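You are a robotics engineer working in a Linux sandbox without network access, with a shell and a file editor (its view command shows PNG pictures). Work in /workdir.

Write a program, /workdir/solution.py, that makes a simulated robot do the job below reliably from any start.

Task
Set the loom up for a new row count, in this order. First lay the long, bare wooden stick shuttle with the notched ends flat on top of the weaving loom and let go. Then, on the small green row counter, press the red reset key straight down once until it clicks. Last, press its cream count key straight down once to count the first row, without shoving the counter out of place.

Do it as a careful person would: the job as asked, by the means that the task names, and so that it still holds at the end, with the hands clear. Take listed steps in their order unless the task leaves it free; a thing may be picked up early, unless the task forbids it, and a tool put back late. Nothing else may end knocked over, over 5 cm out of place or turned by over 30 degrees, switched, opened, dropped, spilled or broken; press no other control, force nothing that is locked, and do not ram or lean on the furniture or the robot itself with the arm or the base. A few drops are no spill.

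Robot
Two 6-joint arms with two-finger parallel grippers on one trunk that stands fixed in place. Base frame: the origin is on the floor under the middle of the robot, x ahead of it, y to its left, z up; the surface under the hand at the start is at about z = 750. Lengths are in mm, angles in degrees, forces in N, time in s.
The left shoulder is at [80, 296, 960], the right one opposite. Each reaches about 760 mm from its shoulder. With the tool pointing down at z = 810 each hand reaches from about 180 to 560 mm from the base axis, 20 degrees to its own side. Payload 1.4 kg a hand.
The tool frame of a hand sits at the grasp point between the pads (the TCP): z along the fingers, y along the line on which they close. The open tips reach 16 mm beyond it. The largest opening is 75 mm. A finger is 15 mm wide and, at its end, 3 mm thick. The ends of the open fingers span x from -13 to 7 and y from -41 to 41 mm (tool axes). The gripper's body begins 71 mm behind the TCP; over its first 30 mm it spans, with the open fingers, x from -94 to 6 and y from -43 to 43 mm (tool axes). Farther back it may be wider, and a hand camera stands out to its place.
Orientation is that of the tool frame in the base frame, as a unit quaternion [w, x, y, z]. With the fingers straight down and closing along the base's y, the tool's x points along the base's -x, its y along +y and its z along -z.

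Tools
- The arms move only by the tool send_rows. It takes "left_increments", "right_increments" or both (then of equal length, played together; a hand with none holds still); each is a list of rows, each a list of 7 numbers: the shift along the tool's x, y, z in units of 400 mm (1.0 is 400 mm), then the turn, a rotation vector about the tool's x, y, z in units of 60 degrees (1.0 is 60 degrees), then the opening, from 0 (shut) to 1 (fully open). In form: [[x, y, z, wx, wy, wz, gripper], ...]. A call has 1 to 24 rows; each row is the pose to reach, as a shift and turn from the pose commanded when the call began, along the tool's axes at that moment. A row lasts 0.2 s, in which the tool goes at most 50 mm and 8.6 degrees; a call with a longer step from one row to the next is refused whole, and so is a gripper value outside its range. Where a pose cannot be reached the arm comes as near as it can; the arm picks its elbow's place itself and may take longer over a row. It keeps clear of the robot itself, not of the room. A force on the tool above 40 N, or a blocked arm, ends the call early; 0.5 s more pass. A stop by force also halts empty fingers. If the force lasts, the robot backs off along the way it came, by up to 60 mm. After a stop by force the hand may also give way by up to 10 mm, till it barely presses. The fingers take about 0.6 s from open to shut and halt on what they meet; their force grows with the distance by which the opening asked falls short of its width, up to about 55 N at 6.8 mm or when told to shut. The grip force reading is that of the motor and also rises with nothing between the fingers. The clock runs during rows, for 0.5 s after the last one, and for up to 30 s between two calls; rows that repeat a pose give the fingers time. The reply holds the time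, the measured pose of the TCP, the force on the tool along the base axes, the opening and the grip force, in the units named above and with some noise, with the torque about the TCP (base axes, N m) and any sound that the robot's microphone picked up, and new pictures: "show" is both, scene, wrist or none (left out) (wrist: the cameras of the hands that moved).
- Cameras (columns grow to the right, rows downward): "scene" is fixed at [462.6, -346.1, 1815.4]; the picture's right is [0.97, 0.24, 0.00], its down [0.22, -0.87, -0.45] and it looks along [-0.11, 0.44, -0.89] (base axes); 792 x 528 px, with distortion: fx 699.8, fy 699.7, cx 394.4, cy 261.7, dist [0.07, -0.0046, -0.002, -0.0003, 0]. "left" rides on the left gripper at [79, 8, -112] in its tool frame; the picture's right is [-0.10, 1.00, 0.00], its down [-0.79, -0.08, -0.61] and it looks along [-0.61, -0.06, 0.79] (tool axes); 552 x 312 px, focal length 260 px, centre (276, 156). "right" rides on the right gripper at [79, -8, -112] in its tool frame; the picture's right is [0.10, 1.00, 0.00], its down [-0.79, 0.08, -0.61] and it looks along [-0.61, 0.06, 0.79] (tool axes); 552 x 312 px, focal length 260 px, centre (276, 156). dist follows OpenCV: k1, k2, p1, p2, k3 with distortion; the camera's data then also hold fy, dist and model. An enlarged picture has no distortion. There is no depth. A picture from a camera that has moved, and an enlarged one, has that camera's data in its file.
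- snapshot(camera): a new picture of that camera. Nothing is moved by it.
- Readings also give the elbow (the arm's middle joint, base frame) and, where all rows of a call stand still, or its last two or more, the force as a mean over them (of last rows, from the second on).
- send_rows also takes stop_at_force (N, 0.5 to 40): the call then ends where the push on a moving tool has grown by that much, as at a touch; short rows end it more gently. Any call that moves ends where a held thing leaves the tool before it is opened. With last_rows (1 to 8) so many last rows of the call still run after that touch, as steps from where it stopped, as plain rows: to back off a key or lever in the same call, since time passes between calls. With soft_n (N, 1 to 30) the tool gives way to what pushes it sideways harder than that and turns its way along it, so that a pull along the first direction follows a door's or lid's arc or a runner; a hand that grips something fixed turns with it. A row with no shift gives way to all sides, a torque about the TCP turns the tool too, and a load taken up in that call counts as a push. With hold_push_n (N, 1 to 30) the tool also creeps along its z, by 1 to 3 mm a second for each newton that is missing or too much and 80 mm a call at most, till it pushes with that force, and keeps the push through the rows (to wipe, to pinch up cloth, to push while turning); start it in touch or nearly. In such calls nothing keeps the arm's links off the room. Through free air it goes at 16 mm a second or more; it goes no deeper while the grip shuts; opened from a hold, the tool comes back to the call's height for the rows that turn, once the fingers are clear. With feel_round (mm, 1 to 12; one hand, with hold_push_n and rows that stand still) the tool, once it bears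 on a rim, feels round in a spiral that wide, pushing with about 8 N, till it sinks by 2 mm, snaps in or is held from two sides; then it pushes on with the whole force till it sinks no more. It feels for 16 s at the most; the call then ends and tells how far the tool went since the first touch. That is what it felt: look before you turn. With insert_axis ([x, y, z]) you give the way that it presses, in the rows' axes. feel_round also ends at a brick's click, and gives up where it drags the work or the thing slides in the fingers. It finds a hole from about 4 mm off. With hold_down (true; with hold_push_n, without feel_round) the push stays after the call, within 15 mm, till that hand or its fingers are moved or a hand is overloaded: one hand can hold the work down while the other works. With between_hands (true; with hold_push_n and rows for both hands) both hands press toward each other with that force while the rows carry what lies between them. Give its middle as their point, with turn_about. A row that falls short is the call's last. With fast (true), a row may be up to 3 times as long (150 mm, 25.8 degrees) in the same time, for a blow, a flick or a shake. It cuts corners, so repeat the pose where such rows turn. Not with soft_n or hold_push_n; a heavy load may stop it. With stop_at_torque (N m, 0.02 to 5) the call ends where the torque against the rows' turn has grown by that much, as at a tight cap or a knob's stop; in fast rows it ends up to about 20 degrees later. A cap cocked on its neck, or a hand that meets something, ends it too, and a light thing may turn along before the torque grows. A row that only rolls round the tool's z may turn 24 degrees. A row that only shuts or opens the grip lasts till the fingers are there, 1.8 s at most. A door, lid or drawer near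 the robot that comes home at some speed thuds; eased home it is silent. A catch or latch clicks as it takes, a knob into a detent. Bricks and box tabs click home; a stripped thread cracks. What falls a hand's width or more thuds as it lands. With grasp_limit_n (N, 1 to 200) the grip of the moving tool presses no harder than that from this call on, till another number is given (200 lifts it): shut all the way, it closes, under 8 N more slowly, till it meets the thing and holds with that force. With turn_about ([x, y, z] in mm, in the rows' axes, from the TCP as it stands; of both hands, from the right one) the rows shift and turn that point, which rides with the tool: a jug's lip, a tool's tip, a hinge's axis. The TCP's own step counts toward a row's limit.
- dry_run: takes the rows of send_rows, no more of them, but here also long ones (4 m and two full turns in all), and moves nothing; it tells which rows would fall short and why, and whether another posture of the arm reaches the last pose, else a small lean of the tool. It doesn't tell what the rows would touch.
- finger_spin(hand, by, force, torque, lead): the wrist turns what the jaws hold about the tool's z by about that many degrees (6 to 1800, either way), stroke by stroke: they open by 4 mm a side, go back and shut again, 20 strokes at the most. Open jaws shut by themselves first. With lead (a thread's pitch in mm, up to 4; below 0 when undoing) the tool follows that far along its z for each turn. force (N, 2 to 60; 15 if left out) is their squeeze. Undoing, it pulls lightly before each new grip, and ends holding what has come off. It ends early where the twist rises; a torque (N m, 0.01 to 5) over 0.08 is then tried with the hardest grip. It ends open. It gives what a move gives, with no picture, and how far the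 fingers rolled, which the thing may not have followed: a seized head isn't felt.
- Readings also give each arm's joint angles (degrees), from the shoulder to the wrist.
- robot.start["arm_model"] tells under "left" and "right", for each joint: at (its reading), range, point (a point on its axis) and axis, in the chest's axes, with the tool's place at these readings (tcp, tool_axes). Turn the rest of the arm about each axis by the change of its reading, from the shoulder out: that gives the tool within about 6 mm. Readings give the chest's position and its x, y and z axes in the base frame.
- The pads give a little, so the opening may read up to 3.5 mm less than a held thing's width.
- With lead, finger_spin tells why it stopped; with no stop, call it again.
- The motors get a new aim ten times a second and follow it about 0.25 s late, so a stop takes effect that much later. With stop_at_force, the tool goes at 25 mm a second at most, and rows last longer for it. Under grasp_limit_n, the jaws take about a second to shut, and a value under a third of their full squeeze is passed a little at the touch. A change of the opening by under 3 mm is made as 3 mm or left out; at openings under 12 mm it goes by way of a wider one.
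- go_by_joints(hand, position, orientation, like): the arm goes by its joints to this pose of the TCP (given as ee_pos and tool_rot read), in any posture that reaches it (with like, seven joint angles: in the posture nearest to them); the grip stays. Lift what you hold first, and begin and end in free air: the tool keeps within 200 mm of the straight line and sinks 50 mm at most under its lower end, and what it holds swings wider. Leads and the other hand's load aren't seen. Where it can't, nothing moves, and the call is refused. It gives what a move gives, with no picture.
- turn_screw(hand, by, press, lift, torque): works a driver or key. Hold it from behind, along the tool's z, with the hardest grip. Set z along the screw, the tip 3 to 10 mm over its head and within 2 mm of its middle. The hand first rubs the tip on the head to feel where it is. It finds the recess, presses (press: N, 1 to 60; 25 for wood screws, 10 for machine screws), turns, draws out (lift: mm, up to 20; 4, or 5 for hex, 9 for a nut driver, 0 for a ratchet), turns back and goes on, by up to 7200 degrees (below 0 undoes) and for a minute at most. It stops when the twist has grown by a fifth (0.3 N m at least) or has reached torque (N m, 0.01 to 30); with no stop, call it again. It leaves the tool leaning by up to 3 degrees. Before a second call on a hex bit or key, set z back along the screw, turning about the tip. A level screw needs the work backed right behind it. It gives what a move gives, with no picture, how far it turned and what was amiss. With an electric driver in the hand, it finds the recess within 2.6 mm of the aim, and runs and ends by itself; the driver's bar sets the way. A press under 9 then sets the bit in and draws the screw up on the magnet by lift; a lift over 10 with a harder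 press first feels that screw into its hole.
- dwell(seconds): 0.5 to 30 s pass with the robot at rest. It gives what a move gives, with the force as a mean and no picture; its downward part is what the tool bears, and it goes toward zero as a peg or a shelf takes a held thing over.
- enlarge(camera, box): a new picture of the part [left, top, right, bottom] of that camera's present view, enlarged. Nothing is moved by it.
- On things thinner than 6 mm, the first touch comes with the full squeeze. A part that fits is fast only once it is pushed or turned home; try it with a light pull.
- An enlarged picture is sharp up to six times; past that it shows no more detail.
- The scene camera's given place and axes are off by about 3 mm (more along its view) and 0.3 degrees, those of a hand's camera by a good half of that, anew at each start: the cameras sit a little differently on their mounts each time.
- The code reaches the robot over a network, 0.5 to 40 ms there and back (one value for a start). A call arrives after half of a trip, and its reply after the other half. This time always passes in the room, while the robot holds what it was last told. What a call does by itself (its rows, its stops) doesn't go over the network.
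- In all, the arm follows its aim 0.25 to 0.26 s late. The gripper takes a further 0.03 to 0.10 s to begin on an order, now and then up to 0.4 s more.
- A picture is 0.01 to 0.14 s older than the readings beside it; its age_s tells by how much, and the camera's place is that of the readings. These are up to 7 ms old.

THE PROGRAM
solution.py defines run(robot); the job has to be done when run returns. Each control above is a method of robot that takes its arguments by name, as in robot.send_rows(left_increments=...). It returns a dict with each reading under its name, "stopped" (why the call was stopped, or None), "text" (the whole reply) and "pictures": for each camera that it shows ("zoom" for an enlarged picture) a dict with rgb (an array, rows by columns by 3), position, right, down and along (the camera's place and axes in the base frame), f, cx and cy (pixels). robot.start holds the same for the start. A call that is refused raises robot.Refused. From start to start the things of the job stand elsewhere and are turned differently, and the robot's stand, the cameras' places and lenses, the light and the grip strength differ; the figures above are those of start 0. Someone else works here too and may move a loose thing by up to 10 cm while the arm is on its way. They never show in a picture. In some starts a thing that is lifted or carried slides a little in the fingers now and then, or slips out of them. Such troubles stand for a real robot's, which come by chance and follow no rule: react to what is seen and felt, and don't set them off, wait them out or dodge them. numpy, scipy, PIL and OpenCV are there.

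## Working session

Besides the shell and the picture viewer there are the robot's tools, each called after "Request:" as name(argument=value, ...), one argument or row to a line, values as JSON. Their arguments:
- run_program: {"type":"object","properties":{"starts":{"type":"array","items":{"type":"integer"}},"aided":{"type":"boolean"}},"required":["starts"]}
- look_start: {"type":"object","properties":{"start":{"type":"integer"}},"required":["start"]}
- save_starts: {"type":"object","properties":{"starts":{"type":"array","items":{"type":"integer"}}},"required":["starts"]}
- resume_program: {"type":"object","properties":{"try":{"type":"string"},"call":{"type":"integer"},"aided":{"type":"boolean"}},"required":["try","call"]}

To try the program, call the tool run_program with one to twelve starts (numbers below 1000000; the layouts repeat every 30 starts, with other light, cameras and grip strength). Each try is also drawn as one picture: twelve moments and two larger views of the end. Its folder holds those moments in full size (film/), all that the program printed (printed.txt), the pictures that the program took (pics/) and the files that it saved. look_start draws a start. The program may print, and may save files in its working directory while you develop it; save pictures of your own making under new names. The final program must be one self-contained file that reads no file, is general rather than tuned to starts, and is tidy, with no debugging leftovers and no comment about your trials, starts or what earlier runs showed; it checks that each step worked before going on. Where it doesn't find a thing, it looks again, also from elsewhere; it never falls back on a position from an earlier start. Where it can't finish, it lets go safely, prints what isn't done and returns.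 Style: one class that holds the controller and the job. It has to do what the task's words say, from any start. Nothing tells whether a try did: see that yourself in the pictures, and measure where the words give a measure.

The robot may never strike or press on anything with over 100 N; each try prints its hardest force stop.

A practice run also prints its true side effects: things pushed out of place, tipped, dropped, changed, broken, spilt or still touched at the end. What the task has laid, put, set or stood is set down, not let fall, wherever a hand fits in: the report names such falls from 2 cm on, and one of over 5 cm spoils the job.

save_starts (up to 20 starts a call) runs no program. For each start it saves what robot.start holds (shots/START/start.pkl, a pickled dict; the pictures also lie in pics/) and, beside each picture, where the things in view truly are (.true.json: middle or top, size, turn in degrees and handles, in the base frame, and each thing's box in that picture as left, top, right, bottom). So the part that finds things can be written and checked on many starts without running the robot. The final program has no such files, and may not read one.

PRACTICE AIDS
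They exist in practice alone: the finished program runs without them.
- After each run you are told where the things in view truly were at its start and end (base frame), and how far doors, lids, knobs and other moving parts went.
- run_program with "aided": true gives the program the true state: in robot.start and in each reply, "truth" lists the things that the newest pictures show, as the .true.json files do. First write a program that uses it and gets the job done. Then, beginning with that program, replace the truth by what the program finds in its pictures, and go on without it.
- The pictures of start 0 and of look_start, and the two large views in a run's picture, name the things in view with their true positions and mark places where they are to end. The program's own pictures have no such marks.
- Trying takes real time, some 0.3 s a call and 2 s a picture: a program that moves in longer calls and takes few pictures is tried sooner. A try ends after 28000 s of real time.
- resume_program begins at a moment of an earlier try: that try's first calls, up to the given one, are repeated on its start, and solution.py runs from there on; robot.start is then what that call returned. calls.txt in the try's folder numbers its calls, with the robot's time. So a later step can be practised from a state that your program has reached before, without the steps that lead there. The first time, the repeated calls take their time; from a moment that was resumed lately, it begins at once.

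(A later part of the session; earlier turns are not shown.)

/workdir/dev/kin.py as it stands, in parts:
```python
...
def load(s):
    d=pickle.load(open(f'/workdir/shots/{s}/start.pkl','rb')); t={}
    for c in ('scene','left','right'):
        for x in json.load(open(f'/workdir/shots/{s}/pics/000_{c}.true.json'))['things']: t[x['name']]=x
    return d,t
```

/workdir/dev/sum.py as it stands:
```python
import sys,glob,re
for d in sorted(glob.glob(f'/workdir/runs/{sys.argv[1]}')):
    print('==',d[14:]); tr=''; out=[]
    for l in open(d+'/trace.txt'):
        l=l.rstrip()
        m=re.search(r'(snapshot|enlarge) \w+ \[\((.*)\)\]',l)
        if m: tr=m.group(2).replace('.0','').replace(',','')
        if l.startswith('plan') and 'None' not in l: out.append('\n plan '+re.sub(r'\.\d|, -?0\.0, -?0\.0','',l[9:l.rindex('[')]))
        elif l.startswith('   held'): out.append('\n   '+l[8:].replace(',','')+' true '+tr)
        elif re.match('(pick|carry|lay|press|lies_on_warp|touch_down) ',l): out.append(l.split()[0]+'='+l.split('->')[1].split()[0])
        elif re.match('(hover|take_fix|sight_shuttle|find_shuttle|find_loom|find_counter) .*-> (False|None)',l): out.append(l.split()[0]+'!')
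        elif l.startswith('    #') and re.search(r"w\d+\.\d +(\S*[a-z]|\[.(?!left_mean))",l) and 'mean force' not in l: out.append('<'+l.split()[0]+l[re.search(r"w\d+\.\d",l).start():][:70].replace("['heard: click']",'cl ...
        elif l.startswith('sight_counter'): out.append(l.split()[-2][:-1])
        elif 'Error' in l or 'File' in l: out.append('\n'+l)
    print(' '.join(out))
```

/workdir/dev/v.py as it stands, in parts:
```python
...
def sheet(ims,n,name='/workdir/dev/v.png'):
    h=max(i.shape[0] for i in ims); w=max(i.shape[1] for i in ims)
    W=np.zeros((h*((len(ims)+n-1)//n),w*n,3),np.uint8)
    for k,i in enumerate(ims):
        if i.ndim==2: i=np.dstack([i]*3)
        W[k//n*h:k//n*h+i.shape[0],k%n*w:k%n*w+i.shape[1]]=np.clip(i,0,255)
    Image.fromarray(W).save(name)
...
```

Request:
run_program(
  starts=[3,51,5,27,35,8,19,29],
  aided=true,
)

```text
start 3: the program ran to its end; ended at 234 s after 182 calls; force stops 0; side effects: none; picture: runs/018_start3/film.png
truly, at the start (base frame, mm): long stick shuttle middle [616.0, -43.0, 753.0], turned 171.0 degrees; weaving loom middle [494.0, 244.0, 763.0], turned -14.0 degrees; row counter reset key middle [301.0, -60.0, 771.0], slid to -0.0 (shut 0.0, open 2.0); row counter count key middle [301.0, -94.0, 771.0], slid to -0.0 (shut 0.0, open 2.0); small shuttle with yellow yarn middle [330.0, -250.0, 755.0], turned -178.0 degrees; yellow weft yarn middle [327.0, 146.0, 768.0]; yellow weft yarn middle [330.0, 145.0, 768.0]; yellow weft yarn middle [353.0, 149.0, 766.0]; yellow weft yarn middle [352.0, 150.0, 766.0]; yellow weft yarn middle [338.0, 165.0, 758.0]; yellow weft yarn middle [341.0, 161.0, 759.0]; small shuttle with white yarn middle [342.0, -302.0, 755.0], turned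 -174.0 degrees; long silver weaving needle middle [510.0, -175.0, 752.0], turned 90.0 degrees; white weft yarn middle [383.0, 104.0, 757.0]; white weft yarn middle [385.0, 104.0, 757.0]; row counter middle [290.0, -80.0, 759.0], turned 90.0 degrees
truly, at the end (base frame, mm): long stick shuttle middle [512.0, 238.0, 774.0], turned -105.0 degrees; weaving loom middle [494.0, 244.0, 763.0], turned -14.0 degrees; row counter reset key middle [301.0, -60.0, 771.0], slid to -0.0 (shut 0.0, open 2.0); row counter count key middle [301.0, -94.0, 771.0], slid to -0.0 (shut 0.0, open 2.0); thin cream skein middle [301.0, 587.0, 763.0]; speckled white skein middle [269.0, 651.0, 771.0]; kitchen scale middle [340.0, -560.0, 759.0], turned 90.0 degrees; small green yarn ball middle [351.0, 522.0, 764.0]; pale green skein middle [313.0, 660.0, 766.0]; white skein middle [403.0, 568.0, 769.0]; small red skein middle [361.0, 663.0, 758.0]; kitchen scale tare button middle [426.0, -505.0, 769.0], slid to -0.0 (shut 0.0, open 2.0); thick straw skein middle [367.0, 694.0, 777.0]; small shuttle with beige yarn middle [354.0, -354.0, 755.0], turned -170.0 degrees; small shuttle with white yarn middle [342.0, -302.0, 755.0], turned -174.0 degrees; grey and orange skein middle [351.0, 784.0, 767.0]
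truly, parts that move: row counter reset key slides from 0 (shut) to 2 (open) mm: -0 at the start, -0 to 1.5 on the way, -0 at the end; row counter count key slides from 0 (shut) to 2 (open) mm: -0 at the start, -0 to 1.5 on the way, -0 at the end; kitchen scale tare button slides from 0 (shut) to 2 (open) mm: -0 at the start, -0 to -0 on the way, -0 at the end; warp beam wing nut turns from 0 (shut) to 180 (open) degrees: 0 at the start, 0 to 0 on the way, 0 at the end; cloth beam wing nut turns from 0 (shut) to 180 (open) degrees: 0 at the start, 0 to 0 on the way, 0 at the end
The shuttle lies on the loom and the counter is at row 1.

start 51: the program ran to its end; ended at 188 s after 155 calls; force stops 0; side effects: none; picture: runs/018_start51/film.png
truly, at the start (base frame, mm): long stick shuttle middle [597.0, -35.0, 753.0], turned -169.0 degrees; weaving loom middle [494.0, 244.0, 763.0], turned -14.0 degrees; row counter reset key middle [301.0, -60.0, 771.0], slid to -0.0 (shut 0.0, open 2.0); row counter count key middle [301.0, -94.0, 771.0], slid to -0.0 (shut 0.0, open 2.0); yellow weft yarn middle [353.0, 149.0, 766.0]; yellow weft yarn middle [330.0, 145.0, 768.0]; yellow weft yarn middle [327.0, 146.0, 768.0]; yellow weft yarn middle [352.0, 150.0, 766.0]; yellow weft yarn middle [341.0, 161.0, 759.0]; yellow weft yarn middle [338.0, 165.0, 758.0]; white weft yarn middle [383.0, 104.0, 757.0]; white weft yarn middle [385.0, 104.0, 757.0]; cloth beam wing nut middle [236.0, 129.0, 764.0], turned to 0.0 degrees (shut 0.0, open 180.0); row counter middle [290.0, -80.0, 759.0], turned 90.0 degrees; copper weaving needle middle [326.0, 55.0, 753.0], turned -87.0 degrees; copper weaving needle middle [413.0, 57.0, 752.0], turned 6.0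 degrees
truly, at the end (base frame, mm): long stick shuttle middle [519.0, 246.0, 774.0], turned -105.0 degrees; weaving loom middle [494.0, 244.0, 763.0], turned -14.0 degrees; row counter reset key middle [301.0, -60.0, 771.0], slid to -0.0 (shut 0.0, open 2.0); row counter count key middle [301.0, -94.0, 771.0], slid to -0.0 (shut 0.0, open 2.0); thin cream skein middle [301.0, 587.0, 763.0]; speckled white skein middle [269.0, 651.0, 771.0]; kitchen scale middle [340.0, -560.0, 759.0], turned 90.0 degrees; small green yarn ball middle [351.0, 522.0, 764.0]; pale green skein middle [313.0, 660.0, 766.0]; white skein middle [403.0, 568.0, 769.0]; thick straw skein middle [367.0, 694.0, 777.0]; kitchen scale tare button middle [426.0, -505.0, 769.0], slid to -0.0 (shut 0.0, open 2.0); small shuttle with beige yarn middle [354.0, -354.0, 755.0], turned -170.0 degrees; small shuttle with white yarn middle [342.0, -302.0, 755.0], turned -174.0 degrees; knot of waste yarn middle [465.0, -383.0, 758.0]; rubber stamp middle [540.0, -490.0, 789.0], turned 95.0 degrees
truly, parts that move: row counter reset key slides from 0 (shut) to 2 (open) mm: -0 at the start, -0 to 1.5 on the way, -0 at the end; row counter count key slides from 0 (shut) to 2 (open) mm: -0 at the start, -0 to 1.5 on the way, -0 at the end; cloth beam wing nut turns from 0 (shut) to 180 (open) degrees: 0 at the start, 0 to 0 on the way, 0 at the end; kitchen scale tare button slides from 0 (shut) to 2 (open) mm: -0 at the start, -0 to -0 on the way, -0 at the end; warp beam wing nut turns from 0 (shut) to 180 (open) degrees: 0 at the start, 0 to 0 on the way, 0 at the end
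The shuttle lies on the loom and the counter is at row 1.

start 5: the program ran to its end; ended at 139 s after 109 calls; force stops 0; side effects: none; picture: runs/018_start5/film.png
truly, at the start (base frame, mm): long stick shuttle middle [566.0, -25.0, 753.0], turned 7.0 degrees; weaving loom middle [494.0, 244.0, 763.0], turned -14.0 degrees; row counter reset key middle [301.0, -60.0, 771.0], slid to -0.0 (shut 0.0, open 2.0); row counter count key middle [301.0, -94.0, 771.0], slid to -0.0 (shut 0.0, open 2.0); small shuttle with yellow yarn middle [330.0, -250.0, 755.0], turned -178.0 degrees; row counter middle [290.0, -80.0, 759.0], turned 90.0 degrees; yellow weft yarn middle [327.0, 146.0, 768.0]; yellow weft yarn middle [330.0, 145.0, 768.0]; yellow weft yarn middle [353.0, 149.0, 766.0]; yellow weft yarn middle [352.0, 150.0, 766.0]; small shuttle with white yarn middle [342.0, -302.0, 755.0], turned -174.0 degrees; long silver weaving needle middle [510.0, -175.0, 752.0], turned 90.0 degrees; cloth beam wing nut middle [236.0, 129.0, 764.0], turned to 0.0 degrees (shut 0.0, open 180.0); yellow weft yarn middle [338.0, 165.0, 758.0]; yellow weft yarn middle [341.0, 161.0, 759.0]; white weft yarn middle [383.0, 104.0, 757.0]
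truly, at the end (base frame, mm): long stick shuttle middle [517.0, 247.0, 774.0], turned 76.0 degrees; weaving loom middle [494.0, 244.0, 763.0], turned -14.0 degrees; row counter reset key middle [301.0, -60.0, 771.0], slid to -0.0 (shut 0.0, open 2.0); row counter count key middle [301.0, -94.0, 771.0], slid to -0.0 (shut 0.0, open 2.0); thin cream skein middle [301.0, 587.0, 763.0]; speckled white skein middle [269.0, 651.0, 771.0]; kitchen scale middle [340.0, -560.0, 759.0], turned 90.0 degrees; small green yarn ball middle [351.0, 522.0, 764.0]; pale green skein middle [313.0, 660.0, 766.0]; white skein middle [403.0, 568.0, 769.0]; kitchen scale tare button middle [426.0, -505.0, 769.0], slid to -0.0 (shut 0.0, open 2.0); thick straw skein middle [367.0, 694.0, 777.0]; small shuttle with beige yarn middle [354.0, -354.0, 755.0], turned -170.0 degrees; small shuttle with white yarn middle [342.0, -302.0, 755.0], turned -174.0 degrees; knot of waste yarn middle [465.0, -383.0, 758.0]; small shuttle with yellow yarn middle [330.0, -250.0, 755.0], turned -178.0 degrees
truly, parts that move: row counter reset key slides from 0 (shut) to 2 (open) mm: -0 at the start, -0 to 1.5 on the way, -0 at the end; row counter count key slides from 0 (shut) to 2 (open) mm: -0 at the start, -0 to 1.5 on the way, -0 at the end; cloth beam wing nut turns from 0 (shut) to 180 (open) degrees: 0 at the start, 0 to 0 on the way, 0 at the end; warp beam wing nut turns from 0 (shut) to 180 (open) degrees: 0 at the start, 0 to 0 on the way, 0 at the end; kitchen scale tare button slides from 0 (shut) to 2 (open) mm: -0 at the start, -0 to -0 on the way, -0 at the end
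The shuttle lies on the loom and the counter is at row 1.

start 27: the program ran to its end; ended at 164 s after 144 calls; force stops 0; side effects: none; picture: runs/018_start27/film.png
truly, at the start (base frame, mm): long stick shuttle middle [553.0, -42.0, 753.0], turned 17.0 degrees; weaving loom middle [494.0, 244.0, 763.0], turned -14.0 degrees; row counter reset key middle [301.0, -60.0, 771.0], slid to -0.0 (shut 0.0, open 2.0); row counter count key middle [301.0, -94.0, 771.0], slid to -0.0 (shut 0.0, open 2.0); small shuttle with yellow yarn middle [330.0, -250.0, 755.0], turned -178.0 degrees; row counter middle [290.0, -80.0, 759.0], turned 90.0 degrees; small shuttle with white yarn middle [342.0, -302.0, 755.0], turned -174.0 degrees; long silver weaving needle middle [510.0, -175.0, 752.0], turned 90.0 degrees; yellow weft yarn middle [327.0, 146.0, 768.0]; yellow weft yarn middle [330.0, 145.0, 768.0]; yellow weft yarn middle [353.0, 149.0, 766.0]; yellow weft yarn middle [352.0, 150.0, 766.0]; yellow weft yarn middle [338.0, 165.0, 758.0]; yellow weft yarn middle [341.0, 161.0, 759.0]; small shuttle with beige yarn middle [354.0, -354.0, 755.0], turned -170.0 degrees; white weft yarn middle [383.0, 104.0, 757.0]
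truly, at the end (base frame, mm): long stick shuttle middle [514.0, 243.0, 774.0], turned 76.0 degrees; weaving loom middle [494.0, 244.0, 763.0], turned -14.0 degrees; row counter reset key middle [300.0, -61.0, 771.0], slid to -0.0 (shut 0.0, open 2.0); row counter count key middle [300.0, -95.0, 771.0], slid to -0.0 (shut 0.0, open 2.0); thin cream skein middle [301.0, 587.0, 763.0]; speckled white skein middle [269.0, 651.0, 771.0]; small green yarn ball middle [351.0, 522.0, 764.0]; kitchen scale middle [340.0, -560.0, 759.0], turned 90.0 degrees; pale green skein middle [313.0, 660.0, 766.0]; white skein middle [403.0, 568.0, 769.0]; thick straw skein middle [367.0, 694.0, 777.0]; kitchen scale tare button middle [426.0, -505.0, 769.0], slid to -0.0 (shut 0.0, open 2.0); small shuttle with beige yarn middle [354.0, -354.0, 755.0], turned -170.0 degrees; small shuttle with white yarn middle [342.0, -302.0, 755.0], turned -174.0 degrees; knot of waste yarn middle [465.0, -383.0, 758.0]; small shuttle with yellow yarn middle [330.0, -250.0, 755.0], turned -178.0 degrees
truly, parts that move: row counter reset key slides from 0 (shut) to 2 (open) mm: -0 at the start, -0 to 1.5 on the way, -0 at the end; row counter count key slides from 0 (shut) to 2 (open) mm: -0 at the start, -0 to 1.5 on the way, -0 at the end; warp beam wing nut turns from 0 (shut) to 180 (open) degrees: 0 at the start, 0 to 0 on the way, 0 at the end; cloth beam wing nut turns from 0 (shut) to 180 (open) degrees: 0 at the start, 0 to 0 on the way, 0 at the end; kitchen scale tare button slides from 0 (shut) to 2 (open) mm: -0 at the start, -0 to -0 on the way, -0 at the end
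The shuttle lies on the loom and the counter is at row 1.

start 35: the program ran to its end; ended at 352 s after 204 calls; force stops 0; side effects: long stick shuttle was let fall 3 cm into its place; picture: runs/018_start35/film.png
truly, at the start (base frame, mm): long stick shuttle middle [566.0, -25.0, 753.0], turned 7.0 degrees; weaving loom middle [494.0, 244.0, 763.0], turned -14.0 degrees; row counter reset key middle [301.0, -60.0, 771.0], slid to -0.0 (shut 0.0, open 2.0); row counter count key middle [301.0, -94.0, 771.0], slid to -0.0 (shut 0.0, open 2.0); yellow weft yarn middle [327.0, 146.0, 768.0]; yellow weft yarn middle [330.0, 145.0, 768.0]; row counter middle [290.0, -80.0, 759.0], turned 90.0 degrees; yellow weft yarn middle [353.0, 149.0, 766.0]; yellow weft yarn middle [352.0, 150.0, 766.0]; cloth beam wing nut middle [236.0, 129.0, 764.0], turned to 0.0 degrees (shut 0.0, open 180.0); yellow weft yarn middle [338.0, 165.0, 758.0]; yellow weft yarn middle [341.0, 161.0, 759.0]; white weft yarn middle [383.0, 104.0, 757.0]; small shuttle with yellow yarn middle [330.0, -250.0, 755.0], turned -178.0 degrees; white weft yarn middle [385.0, 105.0, 757.0]; copper weaving needle middle [326.0, 55.0, 753.0], turned -87.0 degrees
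truly, at the end (base frame, mm): long stick shuttle middle [530.0, 46.0, 781.0], turned 22.0 degrees; weaving loom middle [494.0, 244.0, 763.0], turned -14.0 degrees; row counter reset key middle [301.0, -60.0, 771.0], slid to -0.0 (shut 0.0, open 2.0); row counter count key middle [301.0, -94.0, 771.0], slid to -0.0 (shut 0.0, open 2.0); thin cream skein middle [300.0, 587.0, 763.0]; speckled white skein middle [269.0, 651.0, 771.0]; kitchen scale middle [340.0, -560.0, 759.0], turned 90.0 degrees; small green yarn ball middle [351.0, 523.0, 764.0]; pale green skein middle [313.0, 660.0, 766.0]; white skein middle [403.0, 568.0, 769.0]; small red skein middle [360.0, 663.0, 758.0]; kitchen scale tare button middle [426.0, -505.0, 769.0], slid to -0.0 (shut 0.0, open 2.0); thick straw skein middle [367.0, 695.0, 777.0]; small shuttle with beige yarn middle [354.0, -354.0, 755.0], turned -170.0 degrees; small shuttle with white yarn middle [342.0, -302.0, 755.0], turned -174.0 degrees; grey and orange skein middle [351.0, 784.0, 767.0]
truly, parts that move: row counter reset key slides from 0 (shut) to 2 (open) mm: -0 at the start, -0 to -0 on the way, -0 at the end; row counter count key slides from 0 (shut) to 2 (open) mm: -0 at the start, -0 to -0 on the way, -0 at the end; cloth beam wing nut turns from 0 (shut) to 180 (open) degrees: 0 at the start, 0 to 0 on the way, 0 at the end; kitchen scale tare button slides from 0 (shut) to 2 (open) mm: -0 at the start, -0 to -0 on the way, -0 at the end; warp beam wing nut turns from 0 (shut) to 180 (open) degrees: 0 at the start, 0 to 0 on the way, 0 at the end
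Stopped: the shuttle isn't seen lying on the loom. Not done: laying the shuttle on the loom, resetting the counter, counting the first row.

start 8: the program ran to its end; ended at 135 s after 107 calls; force stops 0; side effects: heddle was pushed out of place; picture: runs/018_start8/film.png
truly, at the start (base frame, mm): long stick shuttle middle [531.0, -53.0, 753.0], turned 15.0 degrees; weaving loom middle [494.0, 244.0, 763.0], turned -14.0 degrees; row counter reset key middle [301.0, -60.0, 771.0], slid to -0.0 (shut 0.0, open 2.0); row counter count key middle [301.0, -94.0, 771.0], slid to -0.0 (shut 0.0, open 2.0); small shuttle with yellow yarn middle [330.0, -250.0, 755.0], turned -178.0 degrees; row counter middle [290.0, -80.0, 759.0], turned 90.0 degrees; small shuttle with white yarn middle [342.0, -302.0, 755.0], turned -174.0 degrees; long silver weaving needle middle [510.0, -175.0, 752.0], turned 90.0 degrees; yellow weft yarn middle [327.0, 146.0, 768.0]; yellow weft yarn middle [330.0, 145.0, 768.0]; yellow weft yarn middle [353.0, 149.0, 766.0]; yellow weft yarn middle [352.0, 150.0, 766.0]; yellow weft yarn middle [341.0, 161.0, 759.0]; yellow weft yarn middle [338.0, 165.0, 758.0]; white weft yarn middle [383.0, 104.0, 757.0]; white weft yarn middle [385.0, 104.0, 757.0]
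truly, at the end (base frame, mm): long stick shuttle middle [526.0, 239.0, 774.0], turned 76.0 degrees; weaving loom middle [494.0, 244.0, 763.0], turned -14.0 degrees; row counter reset key middle [301.0, -60.0, 771.0], slid to -0.0 (shut 0.0, open 2.0); row counter count key middle [301.0, -94.0, 771.0], slid to -0.0 (shut 0.0, open 2.0); thin cream skein middle [301.0, 587.0, 763.0]; small green yarn ball middle [351.0, 522.0, 764.0]; speckled white skein middle [269.0, 651.0, 771.0]; kitchen scale middle [340.0, -560.0, 759.0], turned 90.0 degrees; pale green skein middle [313.0, 660.0, 766.0]; white skein middle [403.0, 568.0, 769.0]; small red skein middle [361.0, 663.0, 758.0]; thick straw skein middle [367.0, 694.0, 777.0]; kitchen scale tare button middle [426.0, -505.0, 769.0], slid to -0.0 (shut 0.0, open 2.0); small shuttle with beige yarn middle [354.0, -354.0, 755.0], turned -170.0 degrees; small shuttle with white yarn middle [342.0, -302.0, 755.0], turned -174.0 degrees; grey and orange skein middle [351.0, 784.0, 767.0]
truly, parts that move: row counter reset key slides from 0 (shut) to 2 (open) mm: -0 at the start, -0 to 1.5 on the way, -0 at the end; row counter count key slides from 0 (shut) to 2 (open) mm: -0 at the start, -0 to 1.5 on the way, -0 at the end; kitchen scale tare button slides from 0 (shut) to 2 (open) mm: -0 at the start, -0 to -0 on the way, -0 at the end; warp beam wing nut turns from 0 (shut) to 180 (open) degrees: 0 at the start, 0 to 0 on the way, 0 at the end; cloth beam wing nut turns from 0 (shut) to 180 (open) degrees: 0 at the start, 0 to 0 on the way, 0 at the end
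The shuttle lies on the loom and the counter is at row 1.

start 19: the program ran to its end; ended at 106 s after 92 calls; force stops 0; side effects: none; picture: runs/018_start19/film.png
truly, at the start (base frame, mm): long stick shuttle middle [519.0, -38.0, 753.0], turned 5.0 degrees; weaving loom middle [544.0, 244.0, 763.0], turned -14.0 degrees; row counter reset key middle [351.0, -60.0, 771.0], slid to -0.0 (shut 0.0, open 2.0); row counter count key middle [351.0, -94.0, 771.0], slid to -0.0 (shut 0.0, open 2.0); row counter middle [340.0, -80.0, 759.0], turned 90.0 degrees; small shuttle with yellow yarn middle [380.0, -250.0, 755.0], turned -178.0 degrees; small shuttle with white yarn middle [392.0, -302.0, 755.0], turned -174.0 degrees; cloth beam wing nut middle [286.0, 129.0, 764.0], turned to 0.0 degrees (shut 0.0, open 180.0); yellow weft yarn middle [377.0, 146.0, 768.0]; yellow weft yarn middle [380.0, 145.0, 768.0]; long silver weaving needle middle [560.0, -175.0, 752.0], turned 90.0 degrees; copper weaving needle middle [376.0, 55.0, 753.0], turned -87.0 degrees; yellow weft yarn middle [403.0, 149.0, 766.0]; yellow weft yarn middle [402.0, 150.0, 766.0]; small shuttle with beige yarn middle [404.0, -354.0, 755.0], turned -170.0 degrees; yellow weft yarn middle [388.0, 165.0, 758.0]
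truly, at the end (base frame, mm): long stick shuttle middle [570.0, 250.0, 774.0], turned 76.0 degrees; weaving loom middle [544.0, 244.0, 763.0], turned -14.0 degrees; row counter reset key middle [351.0, -60.0, 771.0], slid to -0.0 (shut 0.0, open 2.0); row counter count key middle [351.0, -94.0, 771.0], slid to -0.0 (shut 0.0, open 2.0); speckled white skein middle [319.0, 651.0, 771.0]; thin cream skein middle [351.0, 587.0, 763.0]; kitchen scale middle [390.0, -560.0, 759.0], turned 90.0 degrees; small green yarn ball middle [401.0, 522.0, 764.0]; pale green skein middle [363.0, 660.0, 766.0]; small red skein middle [411.0, 663.0, 758.0]; white skein middle [453.0, 568.0, 769.0]; thick straw skein middle [417.0, 694.0, 777.0]; kitchen scale tare button middle [476.0, -505.0, 769.0], slid to -0.0 (shut 0.0, open 2.0); small shuttle with beige yarn middle [404.0, -354.0, 755.0], turned -170.0 degrees; grey and orange skein middle [401.0, 784.0, 767.0]; small shuttle with white yarn middle [392.0, -302.0, 755.0], turned -174.0 degrees
truly, parts that move: row counter reset key slides from 0 (shut) to 2 (open) mm: -0 at the start, -0 to 1.5 on the way, -0 at the end; row counter count key slides from 0 (shut) to 2 (open) mm: -0 at the start, -0 to 1.5 on the way, -0 at the end; cloth beam wing nut turns from 0 (shut) to 180 (open) degrees: 0 at the start, 0 to 0 on the way, 0 at the end; kitchen scale tare button slides from 0 (shut) to 2 (open) mm: -0 at the start, -0 to -0 on the way, -0 at the end; warp beam wing nut turns from 0 (shut) to 180 (open) degrees: 0 at the start, 0 to 0 on the way, 0 at the end
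The shuttle lies on the loom and the counter is at row 1.

start 29: the program ran to its end; ended at 110 s after 96 calls; force stops 0; side effects: none; picture: runs/018_start29/film.png
truly, at the start (base frame, mm): long stick shuttle middle [429.0, -33.0, 753.0], turned -3.0 degrees; weaving loom middle [444.0, 244.0, 763.0], turned -14.0 degrees; row counter reset key middle [251.0, -60.0, 771.0], slid to -0.0 (shut 0.0, open 2.0); row counter count key middle [251.0, -94.0, 771.0], slid to -0.0 (shut 0.0, open 2.0); row counter middle [240.0, -80.0, 759.0], turned 90.0 degrees; yellow weft yarn middle [280.0, 145.0, 768.0]; yellow weft yarn middle [277.0, 146.0, 768.0]; yellow weft yarn middle [303.0, 149.0, 766.0]; yellow weft yarn middle [302.0, 150.0, 766.0]; yellow weft yarn middle [291.0, 161.0, 759.0]; yellow weft yarn middle [288.0, 165.0, 758.0]; white weft yarn middle [333.0, 104.0, 757.0]; white weft yarn middle [335.0, 104.0, 757.0]; copper weaving needle middle [276.0, 55.0, 753.0], turned -87.0 degrees; small shuttle with yellow yarn middle [280.0, -250.0, 755.0], turned -178.0 degrees; long silver weaving needle middle [460.0, -175.0, 752.0], turned 90.0 degrees
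truly, at the end (base frame, mm): long stick shuttle middle [471.0, 256.0, 774.0], turned 76.0 degrees; weaving loom middle [444.0, 244.0, 763.0], turned -14.0 degrees; row counter reset key middle [251.0, -61.0, 771.0], slid to -0.0 (shut 0.0, open 2.0); row counter count key middle [250.0, -95.0, 771.0], slid to -0.0 (shut 0.0, open 2.0); thin cream skein middle [251.0, 587.0, 763.0]; kitchen scale middle [290.0, -560.0, 759.0], turned 90.0 degrees; small green yarn ball middle [301.0, 522.0, 764.0]; speckled white skein middle [219.0, 651.0, 771.0]; pale green skein middle [263.0, 660.0, 766.0]; white skein middle [353.0, 568.0, 769.0]; kitchen scale tare button middle [376.0, -505.0, 769.0], slid to -0.0 (shut 0.0, open 2.0); small red skein middle [311.0, 663.0, 758.0]; thick straw skein middle [317.0, 694.0, 777.0]; small shuttle with beige yarn middle [304.0, -354.0, 755.0], turned -170.0 degrees; small shuttle with white yarn middle [292.0, -302.0, 755.0], turned -174.0 degrees; knot of waste yarn middle [415.0, -383.0, 758.0]
truly, parts that move: row counter reset key slides from 0 (shut) to 2 (open) mm: -0 at the start, -0 to 1.5 on the way, -0 at the end; row counter count key slides from 0 (shut) to 2 (open) mm: -0 at the start, -0 to 1.5 on the way, -0 at the end; kitchen scale tare button slides from 0 (shut) to 2 (open) mm: -0 at the start, -0 to -0 on the way, -0 at the end; warp beam wing nut turns from 0 (shut) to 180 (open) degrees: 0 at the start, 0 to 0 on the way, 0 at the end; cloth beam wing nut turns from 0 (shut) to 180 (open) degrees: 0 at the start, 0 to 0 on the way, 0 at the end
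The shuttle lies on the loom and the counter is at row 1.
```

```bash
cd /workdir; python3 dev/sum.py '018_start35' | cut -c1-420;  python3 dev/sum.py '018_start8' | cut -c1-420; python3 dev/sum.py '018_start3' | cut -c1-300; python3 dev/sum.py '018_start51' | cut -c1-300; grep -n "carry\|left the tool" runs/018_start35/trace.txt | cut -c1-200
```

```text
== 018_start35
lies_on_warp=False 
 plan (([563, -28, 757] R[7]) (64 25) ([517, 250, 778] R[75]))  touch_down=-1.37 pick=True 
   ([-55.5 0.0 36.7] R[180.0 -25.0 180.0]) true [565 -18 832] 7 3 <#28w0.0 stopped in row 6 (left hand): the held thing left the tool; the c> carry=False lies_on_warp=False 
 plan (([530, 44, 767] R[21, -0, -0]) (0 20) ([517, 250, 778] R[75]))  sight_shuttle! pick=False lies_on_warp=False 
 plan (([530, 44, 767] R[21, -0, -0]) (0 20) ([517, 250, 778] R[75]))  sight_shuttle! pick=False lies_on_warp=False 
 plan (([530, 44, 767] R[21, -0, -0]) (0 20) ([517, 250, 778] R[75]))  sight_shuttle! pick=False lies_on_warp=False 
 plan (([530, 44, 767] R[21, -0, -0]) (0 20) ([493, 256, 778] R[75]))  sight_shuttle! pick=False lies_on_warp=False 
 plan (([530, 44, 767] R[21, -0, -0]) (0 20) ([493, 256, 778] R[75]))  sight_shuttle! pick=False lies_on_warp=False 
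 plan (([530, 44, 767] R[21, -0, -0]) (0 20) ([493, 256, 778] R[76]))  sight_shuttle! pick=False lies_on_warp=False 
 plan (([530, 44, 767] R[21, -0, -0]) (0 20) ([493, 256, 778] R[75]))  sight_shuttle! pick=False lies_on_warp=False 
 plan (([530, 44, 767] R[21, -0, 0]) (0 20) ([517, 250, 778] R[57]))  sight_shuttle! pick=False lies_on_warp=False 
 plan (([532, 45, 767] R[22, 0, 0]) (0 20) ([517, 250, 778] R[57]))  sight_shuttle! pick=False lies_on_warp=False 
 plan (([530, 44, 767] R[21, -0, -0]) (0 20) ([517, 250, 778] R[57]))  sight_shuttle! pick=False lies_on_warp=False 
 plan (([530, 44, 767] R[21, -0, 0]) (0 20) ([517, 250, 778] R[57]))  sight_shuttle! pick=False
== 018_start8
lies_on_warp=False 
 plan (([527, -50, 757] R[15]) (48 30) ([513, 253, 778] R[76]))  sight_shuttle! pick=False lies_on_warp=False 
 plan (([467, -12, 757] R[14, 0, -0]) (0 15) ([513, 253, 778] R[75]))  touch_down=1.68 pick=True 
   ([3.7 0.0 9.2] R[180.0 -15.0 180.0]) true [468 -12 831] 15 1 
   ([3.7 0.0 9.2] R[180.0 -15.0 180.0]) true [486 66 830] 35 1 
   ([3.7 0.0 9.2] R[180.0 -15.0 180.0]) true [506 153 826] 56 1 carry=True 
   ([3.7 0.0 9.2] R[180.0 -15.0 180.0]) true [520 241 832] 76 1 
   ([3.7 0.0 9.2] R[180.0 -15.0 180.0]) true [522 241 790] 77 1 touch_down=-4.09 lay=True lies_on_warp=True 0?? 0?? <#86w0.0  click> press=True 000 000 <#101w0.0  click> press=True 001
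== 018_start3
lies_on_warp=False 
 plan (([616, -41, 757] R[-9]) (48 30) ([540, -40, 757] R[-20]))  sight_shuttle! pick=False lies_on_warp=False 
 plan (([672, -118, 757] R[-13]) (64 30) ([540, -60, 757] R[-20]))  touch_down=0.89 pick=True 
   ([-53.4 0.0 41.9] R[180.0 -30.0 180.0]) true [672 -119 830] 167 0 
   ([-53.4 0.0 41.9] R[180.0 -30.0 180.0]) true [628 -102 826] 165 1 
   ([-53.4 0.0 41.9] R[180.0 -30.0 180.0]) true [586 -79 827] 162 0 carry=True 
   ([-53.4 0.0 41.9] R[180.0 -30.0 180.0]) true [537 -59 827] 160 1 
   ([-53.4 0.0 41.9] R[180.0 -30.0 180.0]) true [539 -57 772] 160 0 touch_down=0.87 lay=True lies_on_warp=False 
 plan (([538, -57, 757] R[-20]) (32 25) ([518, 251, 778] R[76]))  touch_down=1.09 pick=True <#90w0.0 stopped in row 2 (left hand): the held thing left the tool; the c> carry=False lies_on_warp=False 
 plan (([520, -66, 757] R[-12]) (0 30) ([518, 251, 778] R[76]))  touch_down=0.99 pick=True 
   ([2.0 0.0 9.9] R[180.0 -30.0 180.0]) true [520 -73 842] 167 1 
   ([2.0 0.0 9.9] R[180.0 -30.0 180.0]) true [512 29 825] -164 1 
   ([2.0 0.0 9.9] R[180.0 -30.0 180.0]) true [512 134 827] -134 1 carry=True 
   ([2.0 0.0 9.9] R[180.0 -30.0 180.0]) true [508 241 830] -105 2 
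   ([2.0 0.0 9.9] R[180.0 -30.0 180.0]) true [509 241 792] -104 2 touch_down=-3.78 lay=True lies_on_warp=True 0?? 0?? <#162w0.0  click> press=True 000 000 <#176w0.0  click> press=True 001
== 018_start51
lies_on_warp=False 
 plan (([597, -38, 757] R[10]) (32 25) ([540, -40, 757] R[-10]))  sight_shuttle! pick=False lies_on_warp=False 
 plan (([664, -36, 757] R[11]) (80 25) ([540, -40, 757] R[-10]))  touch_down=-1.57 pick=True 
   ([-70.0 0.0 43.5] R[180.0 -25.0 180.0]) true [662 -35 830] -168 1 
   ([-70.0 0.0 43.5] R[180.0 -25.0 180.0]) true [619 -36 813] -175 2 
   ([-70.0 0.0 43.5] R[180.0 -25.0 180.0]) true [582 -34 832] 178 1 carry=True 
   ([-70.0 0.0 43.5] R[180.0 -25.0 180.0]) true [539 -34 831] 171 0 
   ([-70.0 0.0 43.5] R[180.0 -25.0 180.0]) true [539 -35 775] 170 1 touch_down=-1.44 lay=True lies_on_warp=False 
 plan (([539, -36, 757] R[-9]) (0 30) ([523, 249, 778] R[74]))  touch_down=1.67 pick=True 
   ([2.0 0.0 9.9] R[180.0 -30.0 180.0]) true [545 -35 848] 171 2 
   ([2.0 0.0 9.9] R[180.0 -30.0 180.0]) true [510 68 797] -162 5 
   ([2.0 0.0 9.9] R[180.0 -30.0 180.0]) true [528 149 832] -133 2 carry=True 
   ([2.0 0.0 9.9] R[180.0 -30.0 180.0]) true [521 246 830] -104 3 
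   ([2.0 0.0 9.9] R[180.0 -30.0 180.0]) true [521 247 793] -105 3 touch_down=-3.69 lay=True lies_on_warp=True ??? 0?? <#134w0.0  click> press=True 000 000 <#149w0.0  click> press=True 001
45:    #28 t43.0 l n6 [490.3, 38.1, 848.3] F[0.5, -1.0, 0.7] w0.0 stopped in row 6 (left hand): the held thing left the tool; the commanded pose is now the measured one ['stopped in row 6 (left hand):
46:carry (left ([517.1, 250.4, 778.5] R[75.9, 0.0, 0.0])) -> False [0.3s]
```

View /workdir/runs/018_start35/film.png

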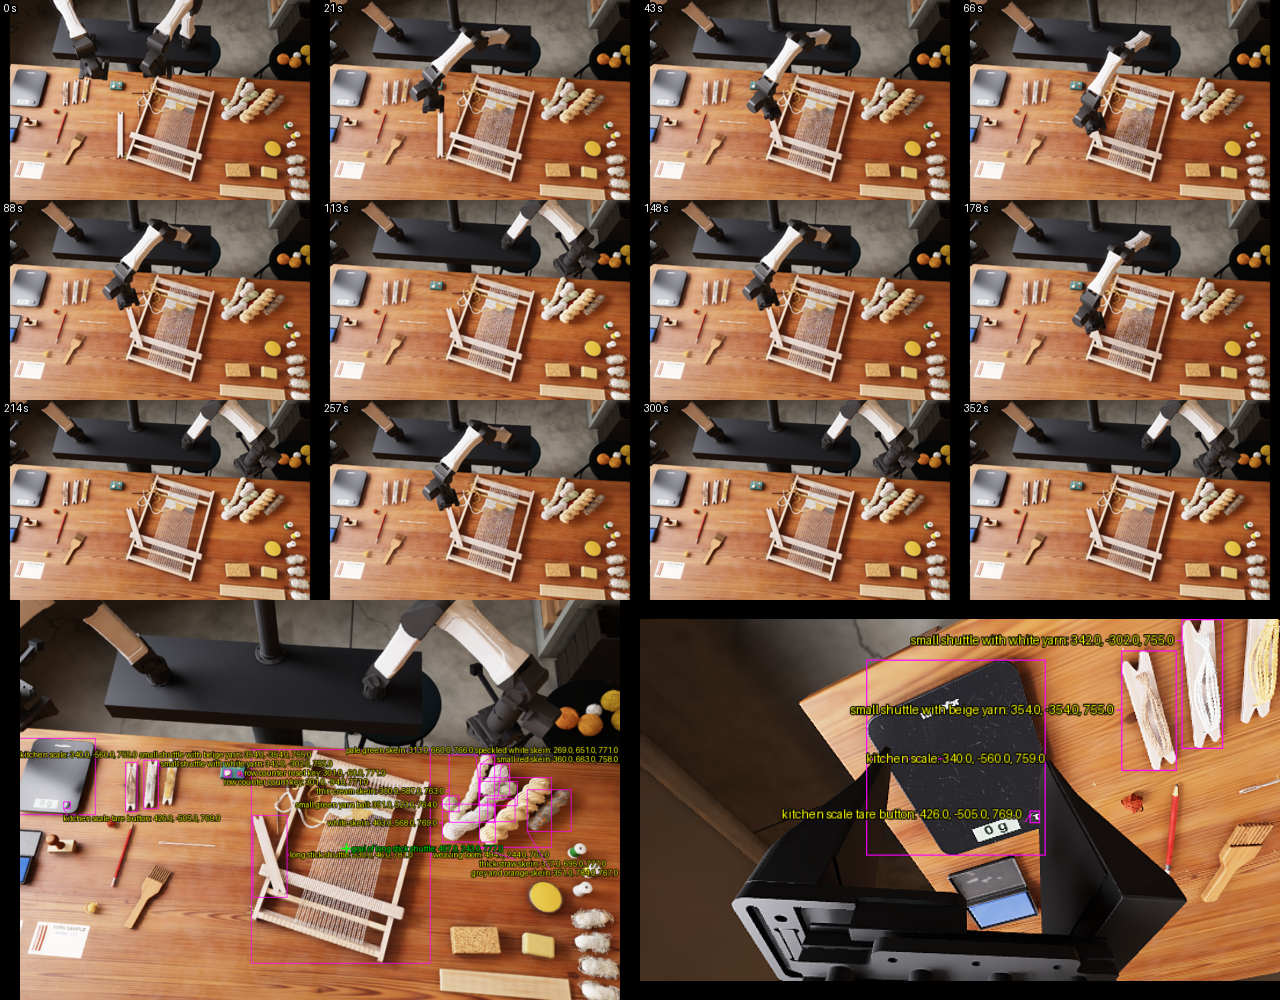

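View /workdir/runs/018_start8/film.png

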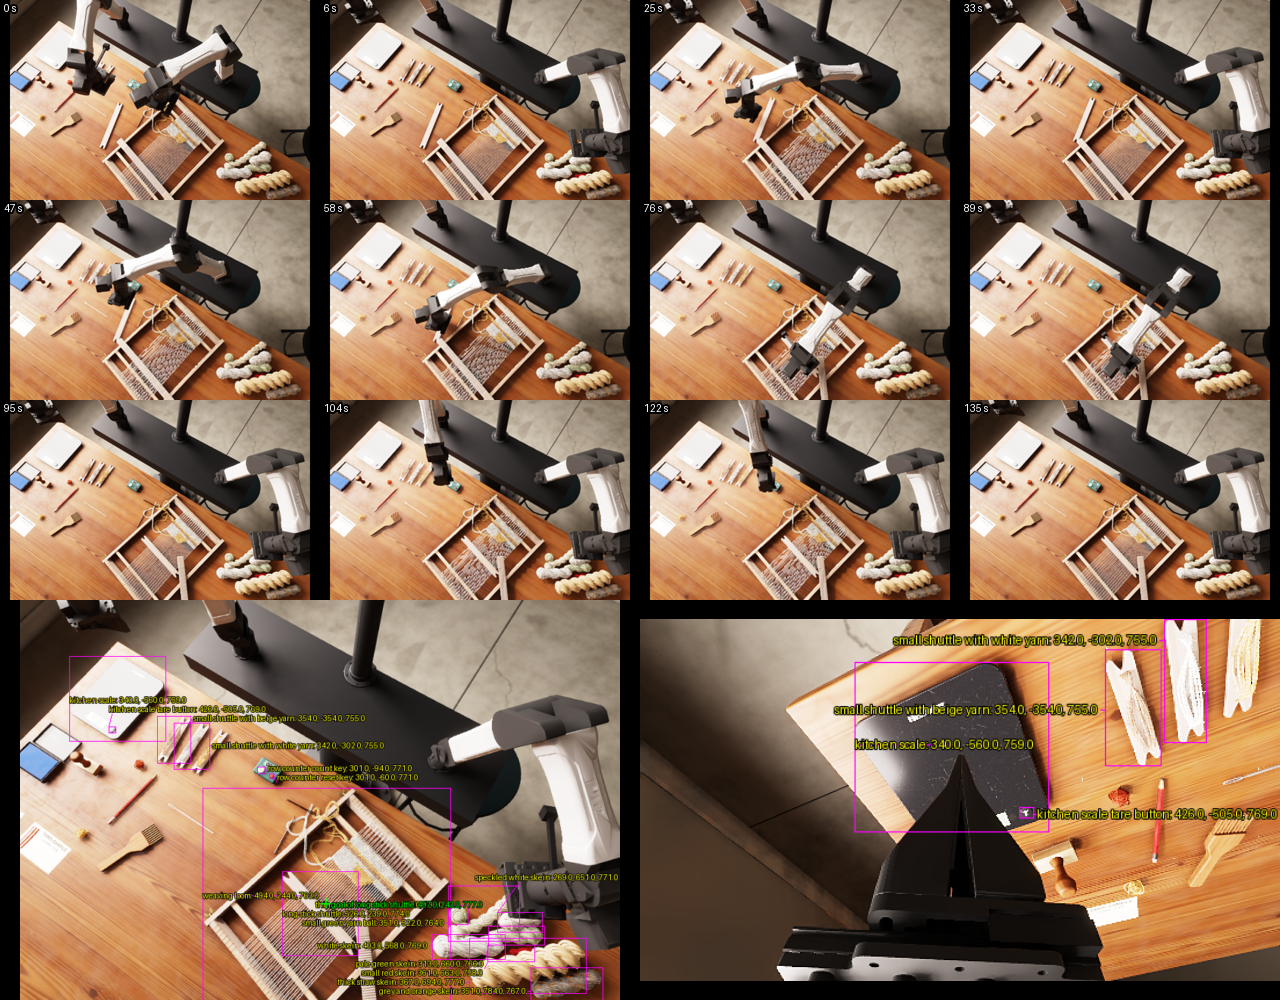

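```bash
cd /workdir; sed -n 25,85p runs/018_start8/trace.txt | cut -c1-170 | grep -v "^take_fix\|^sight_held\|held ("; echo; grep -n "pick (left" -A16 runs/018_start51/trace.txt | cut -c1-170 | grep -v "sight_held\|held ("; ls runs/018_start8/pics | head -40
```

```text
    #14 enlarge scene [([471.0, -15.0, 753.0], 14.0, 0)]
sight_shuttle (left ([528.9, -49.8, 757.0] R[14.6, 0.0, 0.0]) 3) -> None [1.3s]
pick (left ([527.0, -50.0, 757.0] R[15.0, -0.0, -0.0]) (48 30)) -> False [3.6s]
    #15 t28.7 l n4 [481.7, -81.1, 873.4] F[-8.5, 8.9, -0.1] w46.0  
    #16 t33.4 l n20 [237.8, 539.1, 962.7] F[1.0, -2.1, -2.5] w46.0  
    #17 snapshot scene [([471.0, -15.0, 753.0], 14.0, 0)]
find_loom () -> ([491.2, 245.7, 771.5] R[-14.1, 0.0, 0.0]) [1.2s]
    #18 enlarge scene [([471.0, -15.0, 753.0], 14.0, 0)]
confirm_shuttle (scene ([466.6, -12.1, 757.0] R[14.4, 0.0, -0.0])) -> ([467.3, -12.2, 757.0] R[14.3, 0.1, -0.0]) [0.4s]
find_shuttle (scene) -> ([467.3, -12.2, 757.0] R[14.3, 0.1, -0.0]) [5.3s]
lies_on_warp (([467.3, -12.2, 757.0] R[14.3, 0.1, -0.0])) -> False [0.0s]
    #19 enlarge scene [([471.0, -15.0, 753.0], 14.0, 0)]
    #20 enlarge scene [([471.0, -15.0, 753.0], 14.0, 0)]
plan  -> (([467.3, -12.2, 757.0] R[14.3, 0.1, -0.0]) (0 15) ([513.9, 253.9, 778.5] R[75.9, 0.0, 0.0])) [0.1s]
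    #21 t47.0 l n18 [381.9, -51.0, 875.6] F[-2.5, 3.8, -0.5] w46.0  
    #22 snapshot left [([471.0, -15.0, 753.0], 14.0, 0)]
   fix [-0.9, 15.4, -2.9, 1.5, 2.2, 3.7]
sight_shuttle (left ([467.3, -12.2, 757.0] R[14.3, 0.1, -0.0]) 6) -> ([470.4, -11.4, 757.0] R[14.0, 0.0, 0.0]) [1.5s]
    #23 t49.9 l n4 [476.1, -29.6, 823.0] F[-1.2, 0.0, 0.0] w46.0  
    #24 t51.0 l n3 [475.6, -28.9, 807.1] F[5.4, -4.7, 1.3] w46.0  
    #25 t51.7 l n1 [474.4, -27.7, 799.6] F[0.4, -1.7, 1.5] w46.0  
    #26 t52.5 l n1 [474.4, -27.5, 797.3] F[-6.2, 4.9, 0.5] w46.0  
    #27 t53.2 l n1 [477.1, -29.9, 797.0] F[4.2, -3.8, 0.9] w46.0  
hover (left ([471.6, -11.1, 766.9] R[-166.0, 15.0, -180.0]) 26) -> True [0.0s]
    #28 snapshot left [([471.0, -15.0, 753.0], 14.0, 0)]
   fix [-4.2, 12.7, -2.1, 1.3, 2.7, 3.9]
sight_shuttle (left ([470.4, -11.4, 757.0] R[14.0, 0.0, 0.0]) 3) -> ([468.8, -10.4, 757.0] R[14.6, 0.0, 0.0]) [1.6s]
    #29 t55.8 l n2 [471.5, -23.8, 779.3] F[3.2, -3.0, 0.5] w46.0  
    #30 t56.5 l n1 [473.6, -25.6, 780.2] F[6.3, -5.4, -0.3] w46.0  
hover (left ([470.0, -10.1, 766.9] R[-165.4, 15.0, -180.0]) 13) -> True [0.0s]
    #31 t57.3 l n1 [475.1, -25.5, 777.6] F[0.2, -1.7, 0.3] w46.0  
    #32 t58.0 l n1 [476.0, -25.9, 775.9] F[-4.6, 3.1, 3.4] w46.0  
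    #33 t58.8 l n1 [475.0, -25.1, 771.4] F[1.2, -0.5, 1.2] w46.0  
    #34 t59.5 l n1 [475.4, -25.6, 770.9] F[-3.7, 2.1, 1.9] w46.0  
    #35 t60.2 l n1 [475.2, -25.5, 770.9] F[-0.1, -0.3, 3.8] w46.0  
    #36 t61.0 l n1 [475.2, -25.6, 770.8] F[0.7, -1.3, 2.4] w46.0  
touch_down (left ([470.0, -10.1, 766.9] R[-165.4, 15.0, -180.0]) 5) -> 1.68 [0.1s]
    #37 t62.5 l n4 [474.3, -23.5, 770.5] F[-2.1, 1.0, 3.7] w26.2  ['left_mean force: [-1.57, 1.1, 3.44]', 'right_mean force: [1.03, -1.23, -0.04]']
pick (left ([467.3, -12.2, 757.0] R[14.3, 0.1, -0.0]) (0 15)) -> True [3.5s]
    #38 t64.3 l n6 [471.2, -20.8, 826.1] F[-2.0, 1.7, -1.8] w26.2  
    #39 t65.2 l n2 [472.6, -22.7, 849.7] F[0.7, 0.4, -2.1] w26.2  
    #40 snapshot left [([468.0, -12.0, 831.0], 15.0, 1)]
    #41 t67.2 l n5 [490.8, 61.2, 847.9] F[9.2, -6.0, -0.8] w26.2  
    #42 snapshot left [([486.0, 66.0, 830.0], 35.0, 1)]
    #43 t69.1 l n5 [509.3, 153.1, 843.2] F[5.3, -1.7, -1.1] w26.2  
    #44 snapshot left [([506.0, 153.0, 826.0], 56.0, 1)]
    #45 t71.0 l n5 [521.3, 244.5, 849.1] F[0.0, -0.3, -1.1] w26.2  
carry (left ([513.9, 253.9, 778.5] R[75.9, 0.0, 0.0])) -> True [1.2s]
    #46 snapshot left [([520.0, 241.0, 832.0], 76.0, 1)]
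    #47 t72.7 l n4 [527.9, 243.3, 832.8] F[6.0, -0.8, 1.1] w26.2  
    #48 t73.7 l n2 [525.9, 243.3, 820.0] F[0.2, 0.3, 0.8] w26.2  

149:pick (left ([539.7, -36.7, 757.0] R[-9.8, 0.0, 0.0]) (0 30)) -> True [3.5s]
150-    #89 t124.2 l n6 [542.6, -20.2, 808.0] F[8.2, -6.4, -2.5] w26.2  
151-    #90 t125.3 l n3 [557.2, -32.4, 866.0] F[-2.3, 2.3, -0.7] w26.2  
152-    #91 snapshot left [([545.0, -35.0, 848.0], 171.0, 2)]
155-    #92 t127.6 l n7 [532.0, 68.2, 821.4] F[2.9, -1.4, -2.5] w26.2  
156-    #93 snapshot left [([510.0, 68.0, 797.0], -162.0, 5)]
159-    #94 t130.0 l n7 [533.8, 158.4, 842.2] F[7.7, -3.9, -0.3] w26.2  
160-    #95 snapshot left [([528.0, 149.0, 832.0], -133.0, 2)]
163-    #96 t132.2 l n7 [522.6, 255.5, 841.0] F[5.5, -1.2, -0.4] w26.2  
164-carry (left ([523.0, 249.2, 778.5] R[74.9, 0.0, 0.0])) -> True [1.2s]
165-    #97 snapshot left [([521.0, 246.0, 830.0], -104.0, 3)]
000_left.json
000_left.png
000_right.json
000_right.png
000_scene.json
000_scene.png
004_scene.json
004_scene.png
005_zoom.json
005_zoom.png
007_zoom.json
007_zoom.png
008_zoom.json
008_zoom.png
011_left.json
011_left.png
017_left.json
017_left.png
018_zoom.json
018_zoom.png
022_scene.json
022_scene.png
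023_zoom.json
023_zoom.png
025_zoom.json
025_zoom.png
026_zoom.json
026_zoom.png
029_left.json
029_left.png
036_left.json
036_left.png
050_left.json
050_left.png
052_left.json
052_left.png
054_left.json
054_left.png
057_left.json
057_left.png
```

```bash
cd /workdir/dev; python3 - <<'E'
from v import *
P='/workdir/runs/018_start8/pics/'
ims=[np.array(Image.open(P+n+'_left.png').convert('RGB')) for n in ('036','050','052','054','057')]
import glob
ims.append(np.array(Image.open(P+'022_scene.png').convert('RGB'))[216:528,100:652])
sheet(ims,2)
L=pickle.load(open('/workdir/runs/018_start8/log.pkl','rb'))
for i,r in enumerate(L):
    for t in r.get('truth') or []:
        if 'hedd' in t['name'] or 'shed' in t['name']: print(i,{k:v for k,v in t.items() if k!='box'})
E
```

```text
(no output)
```

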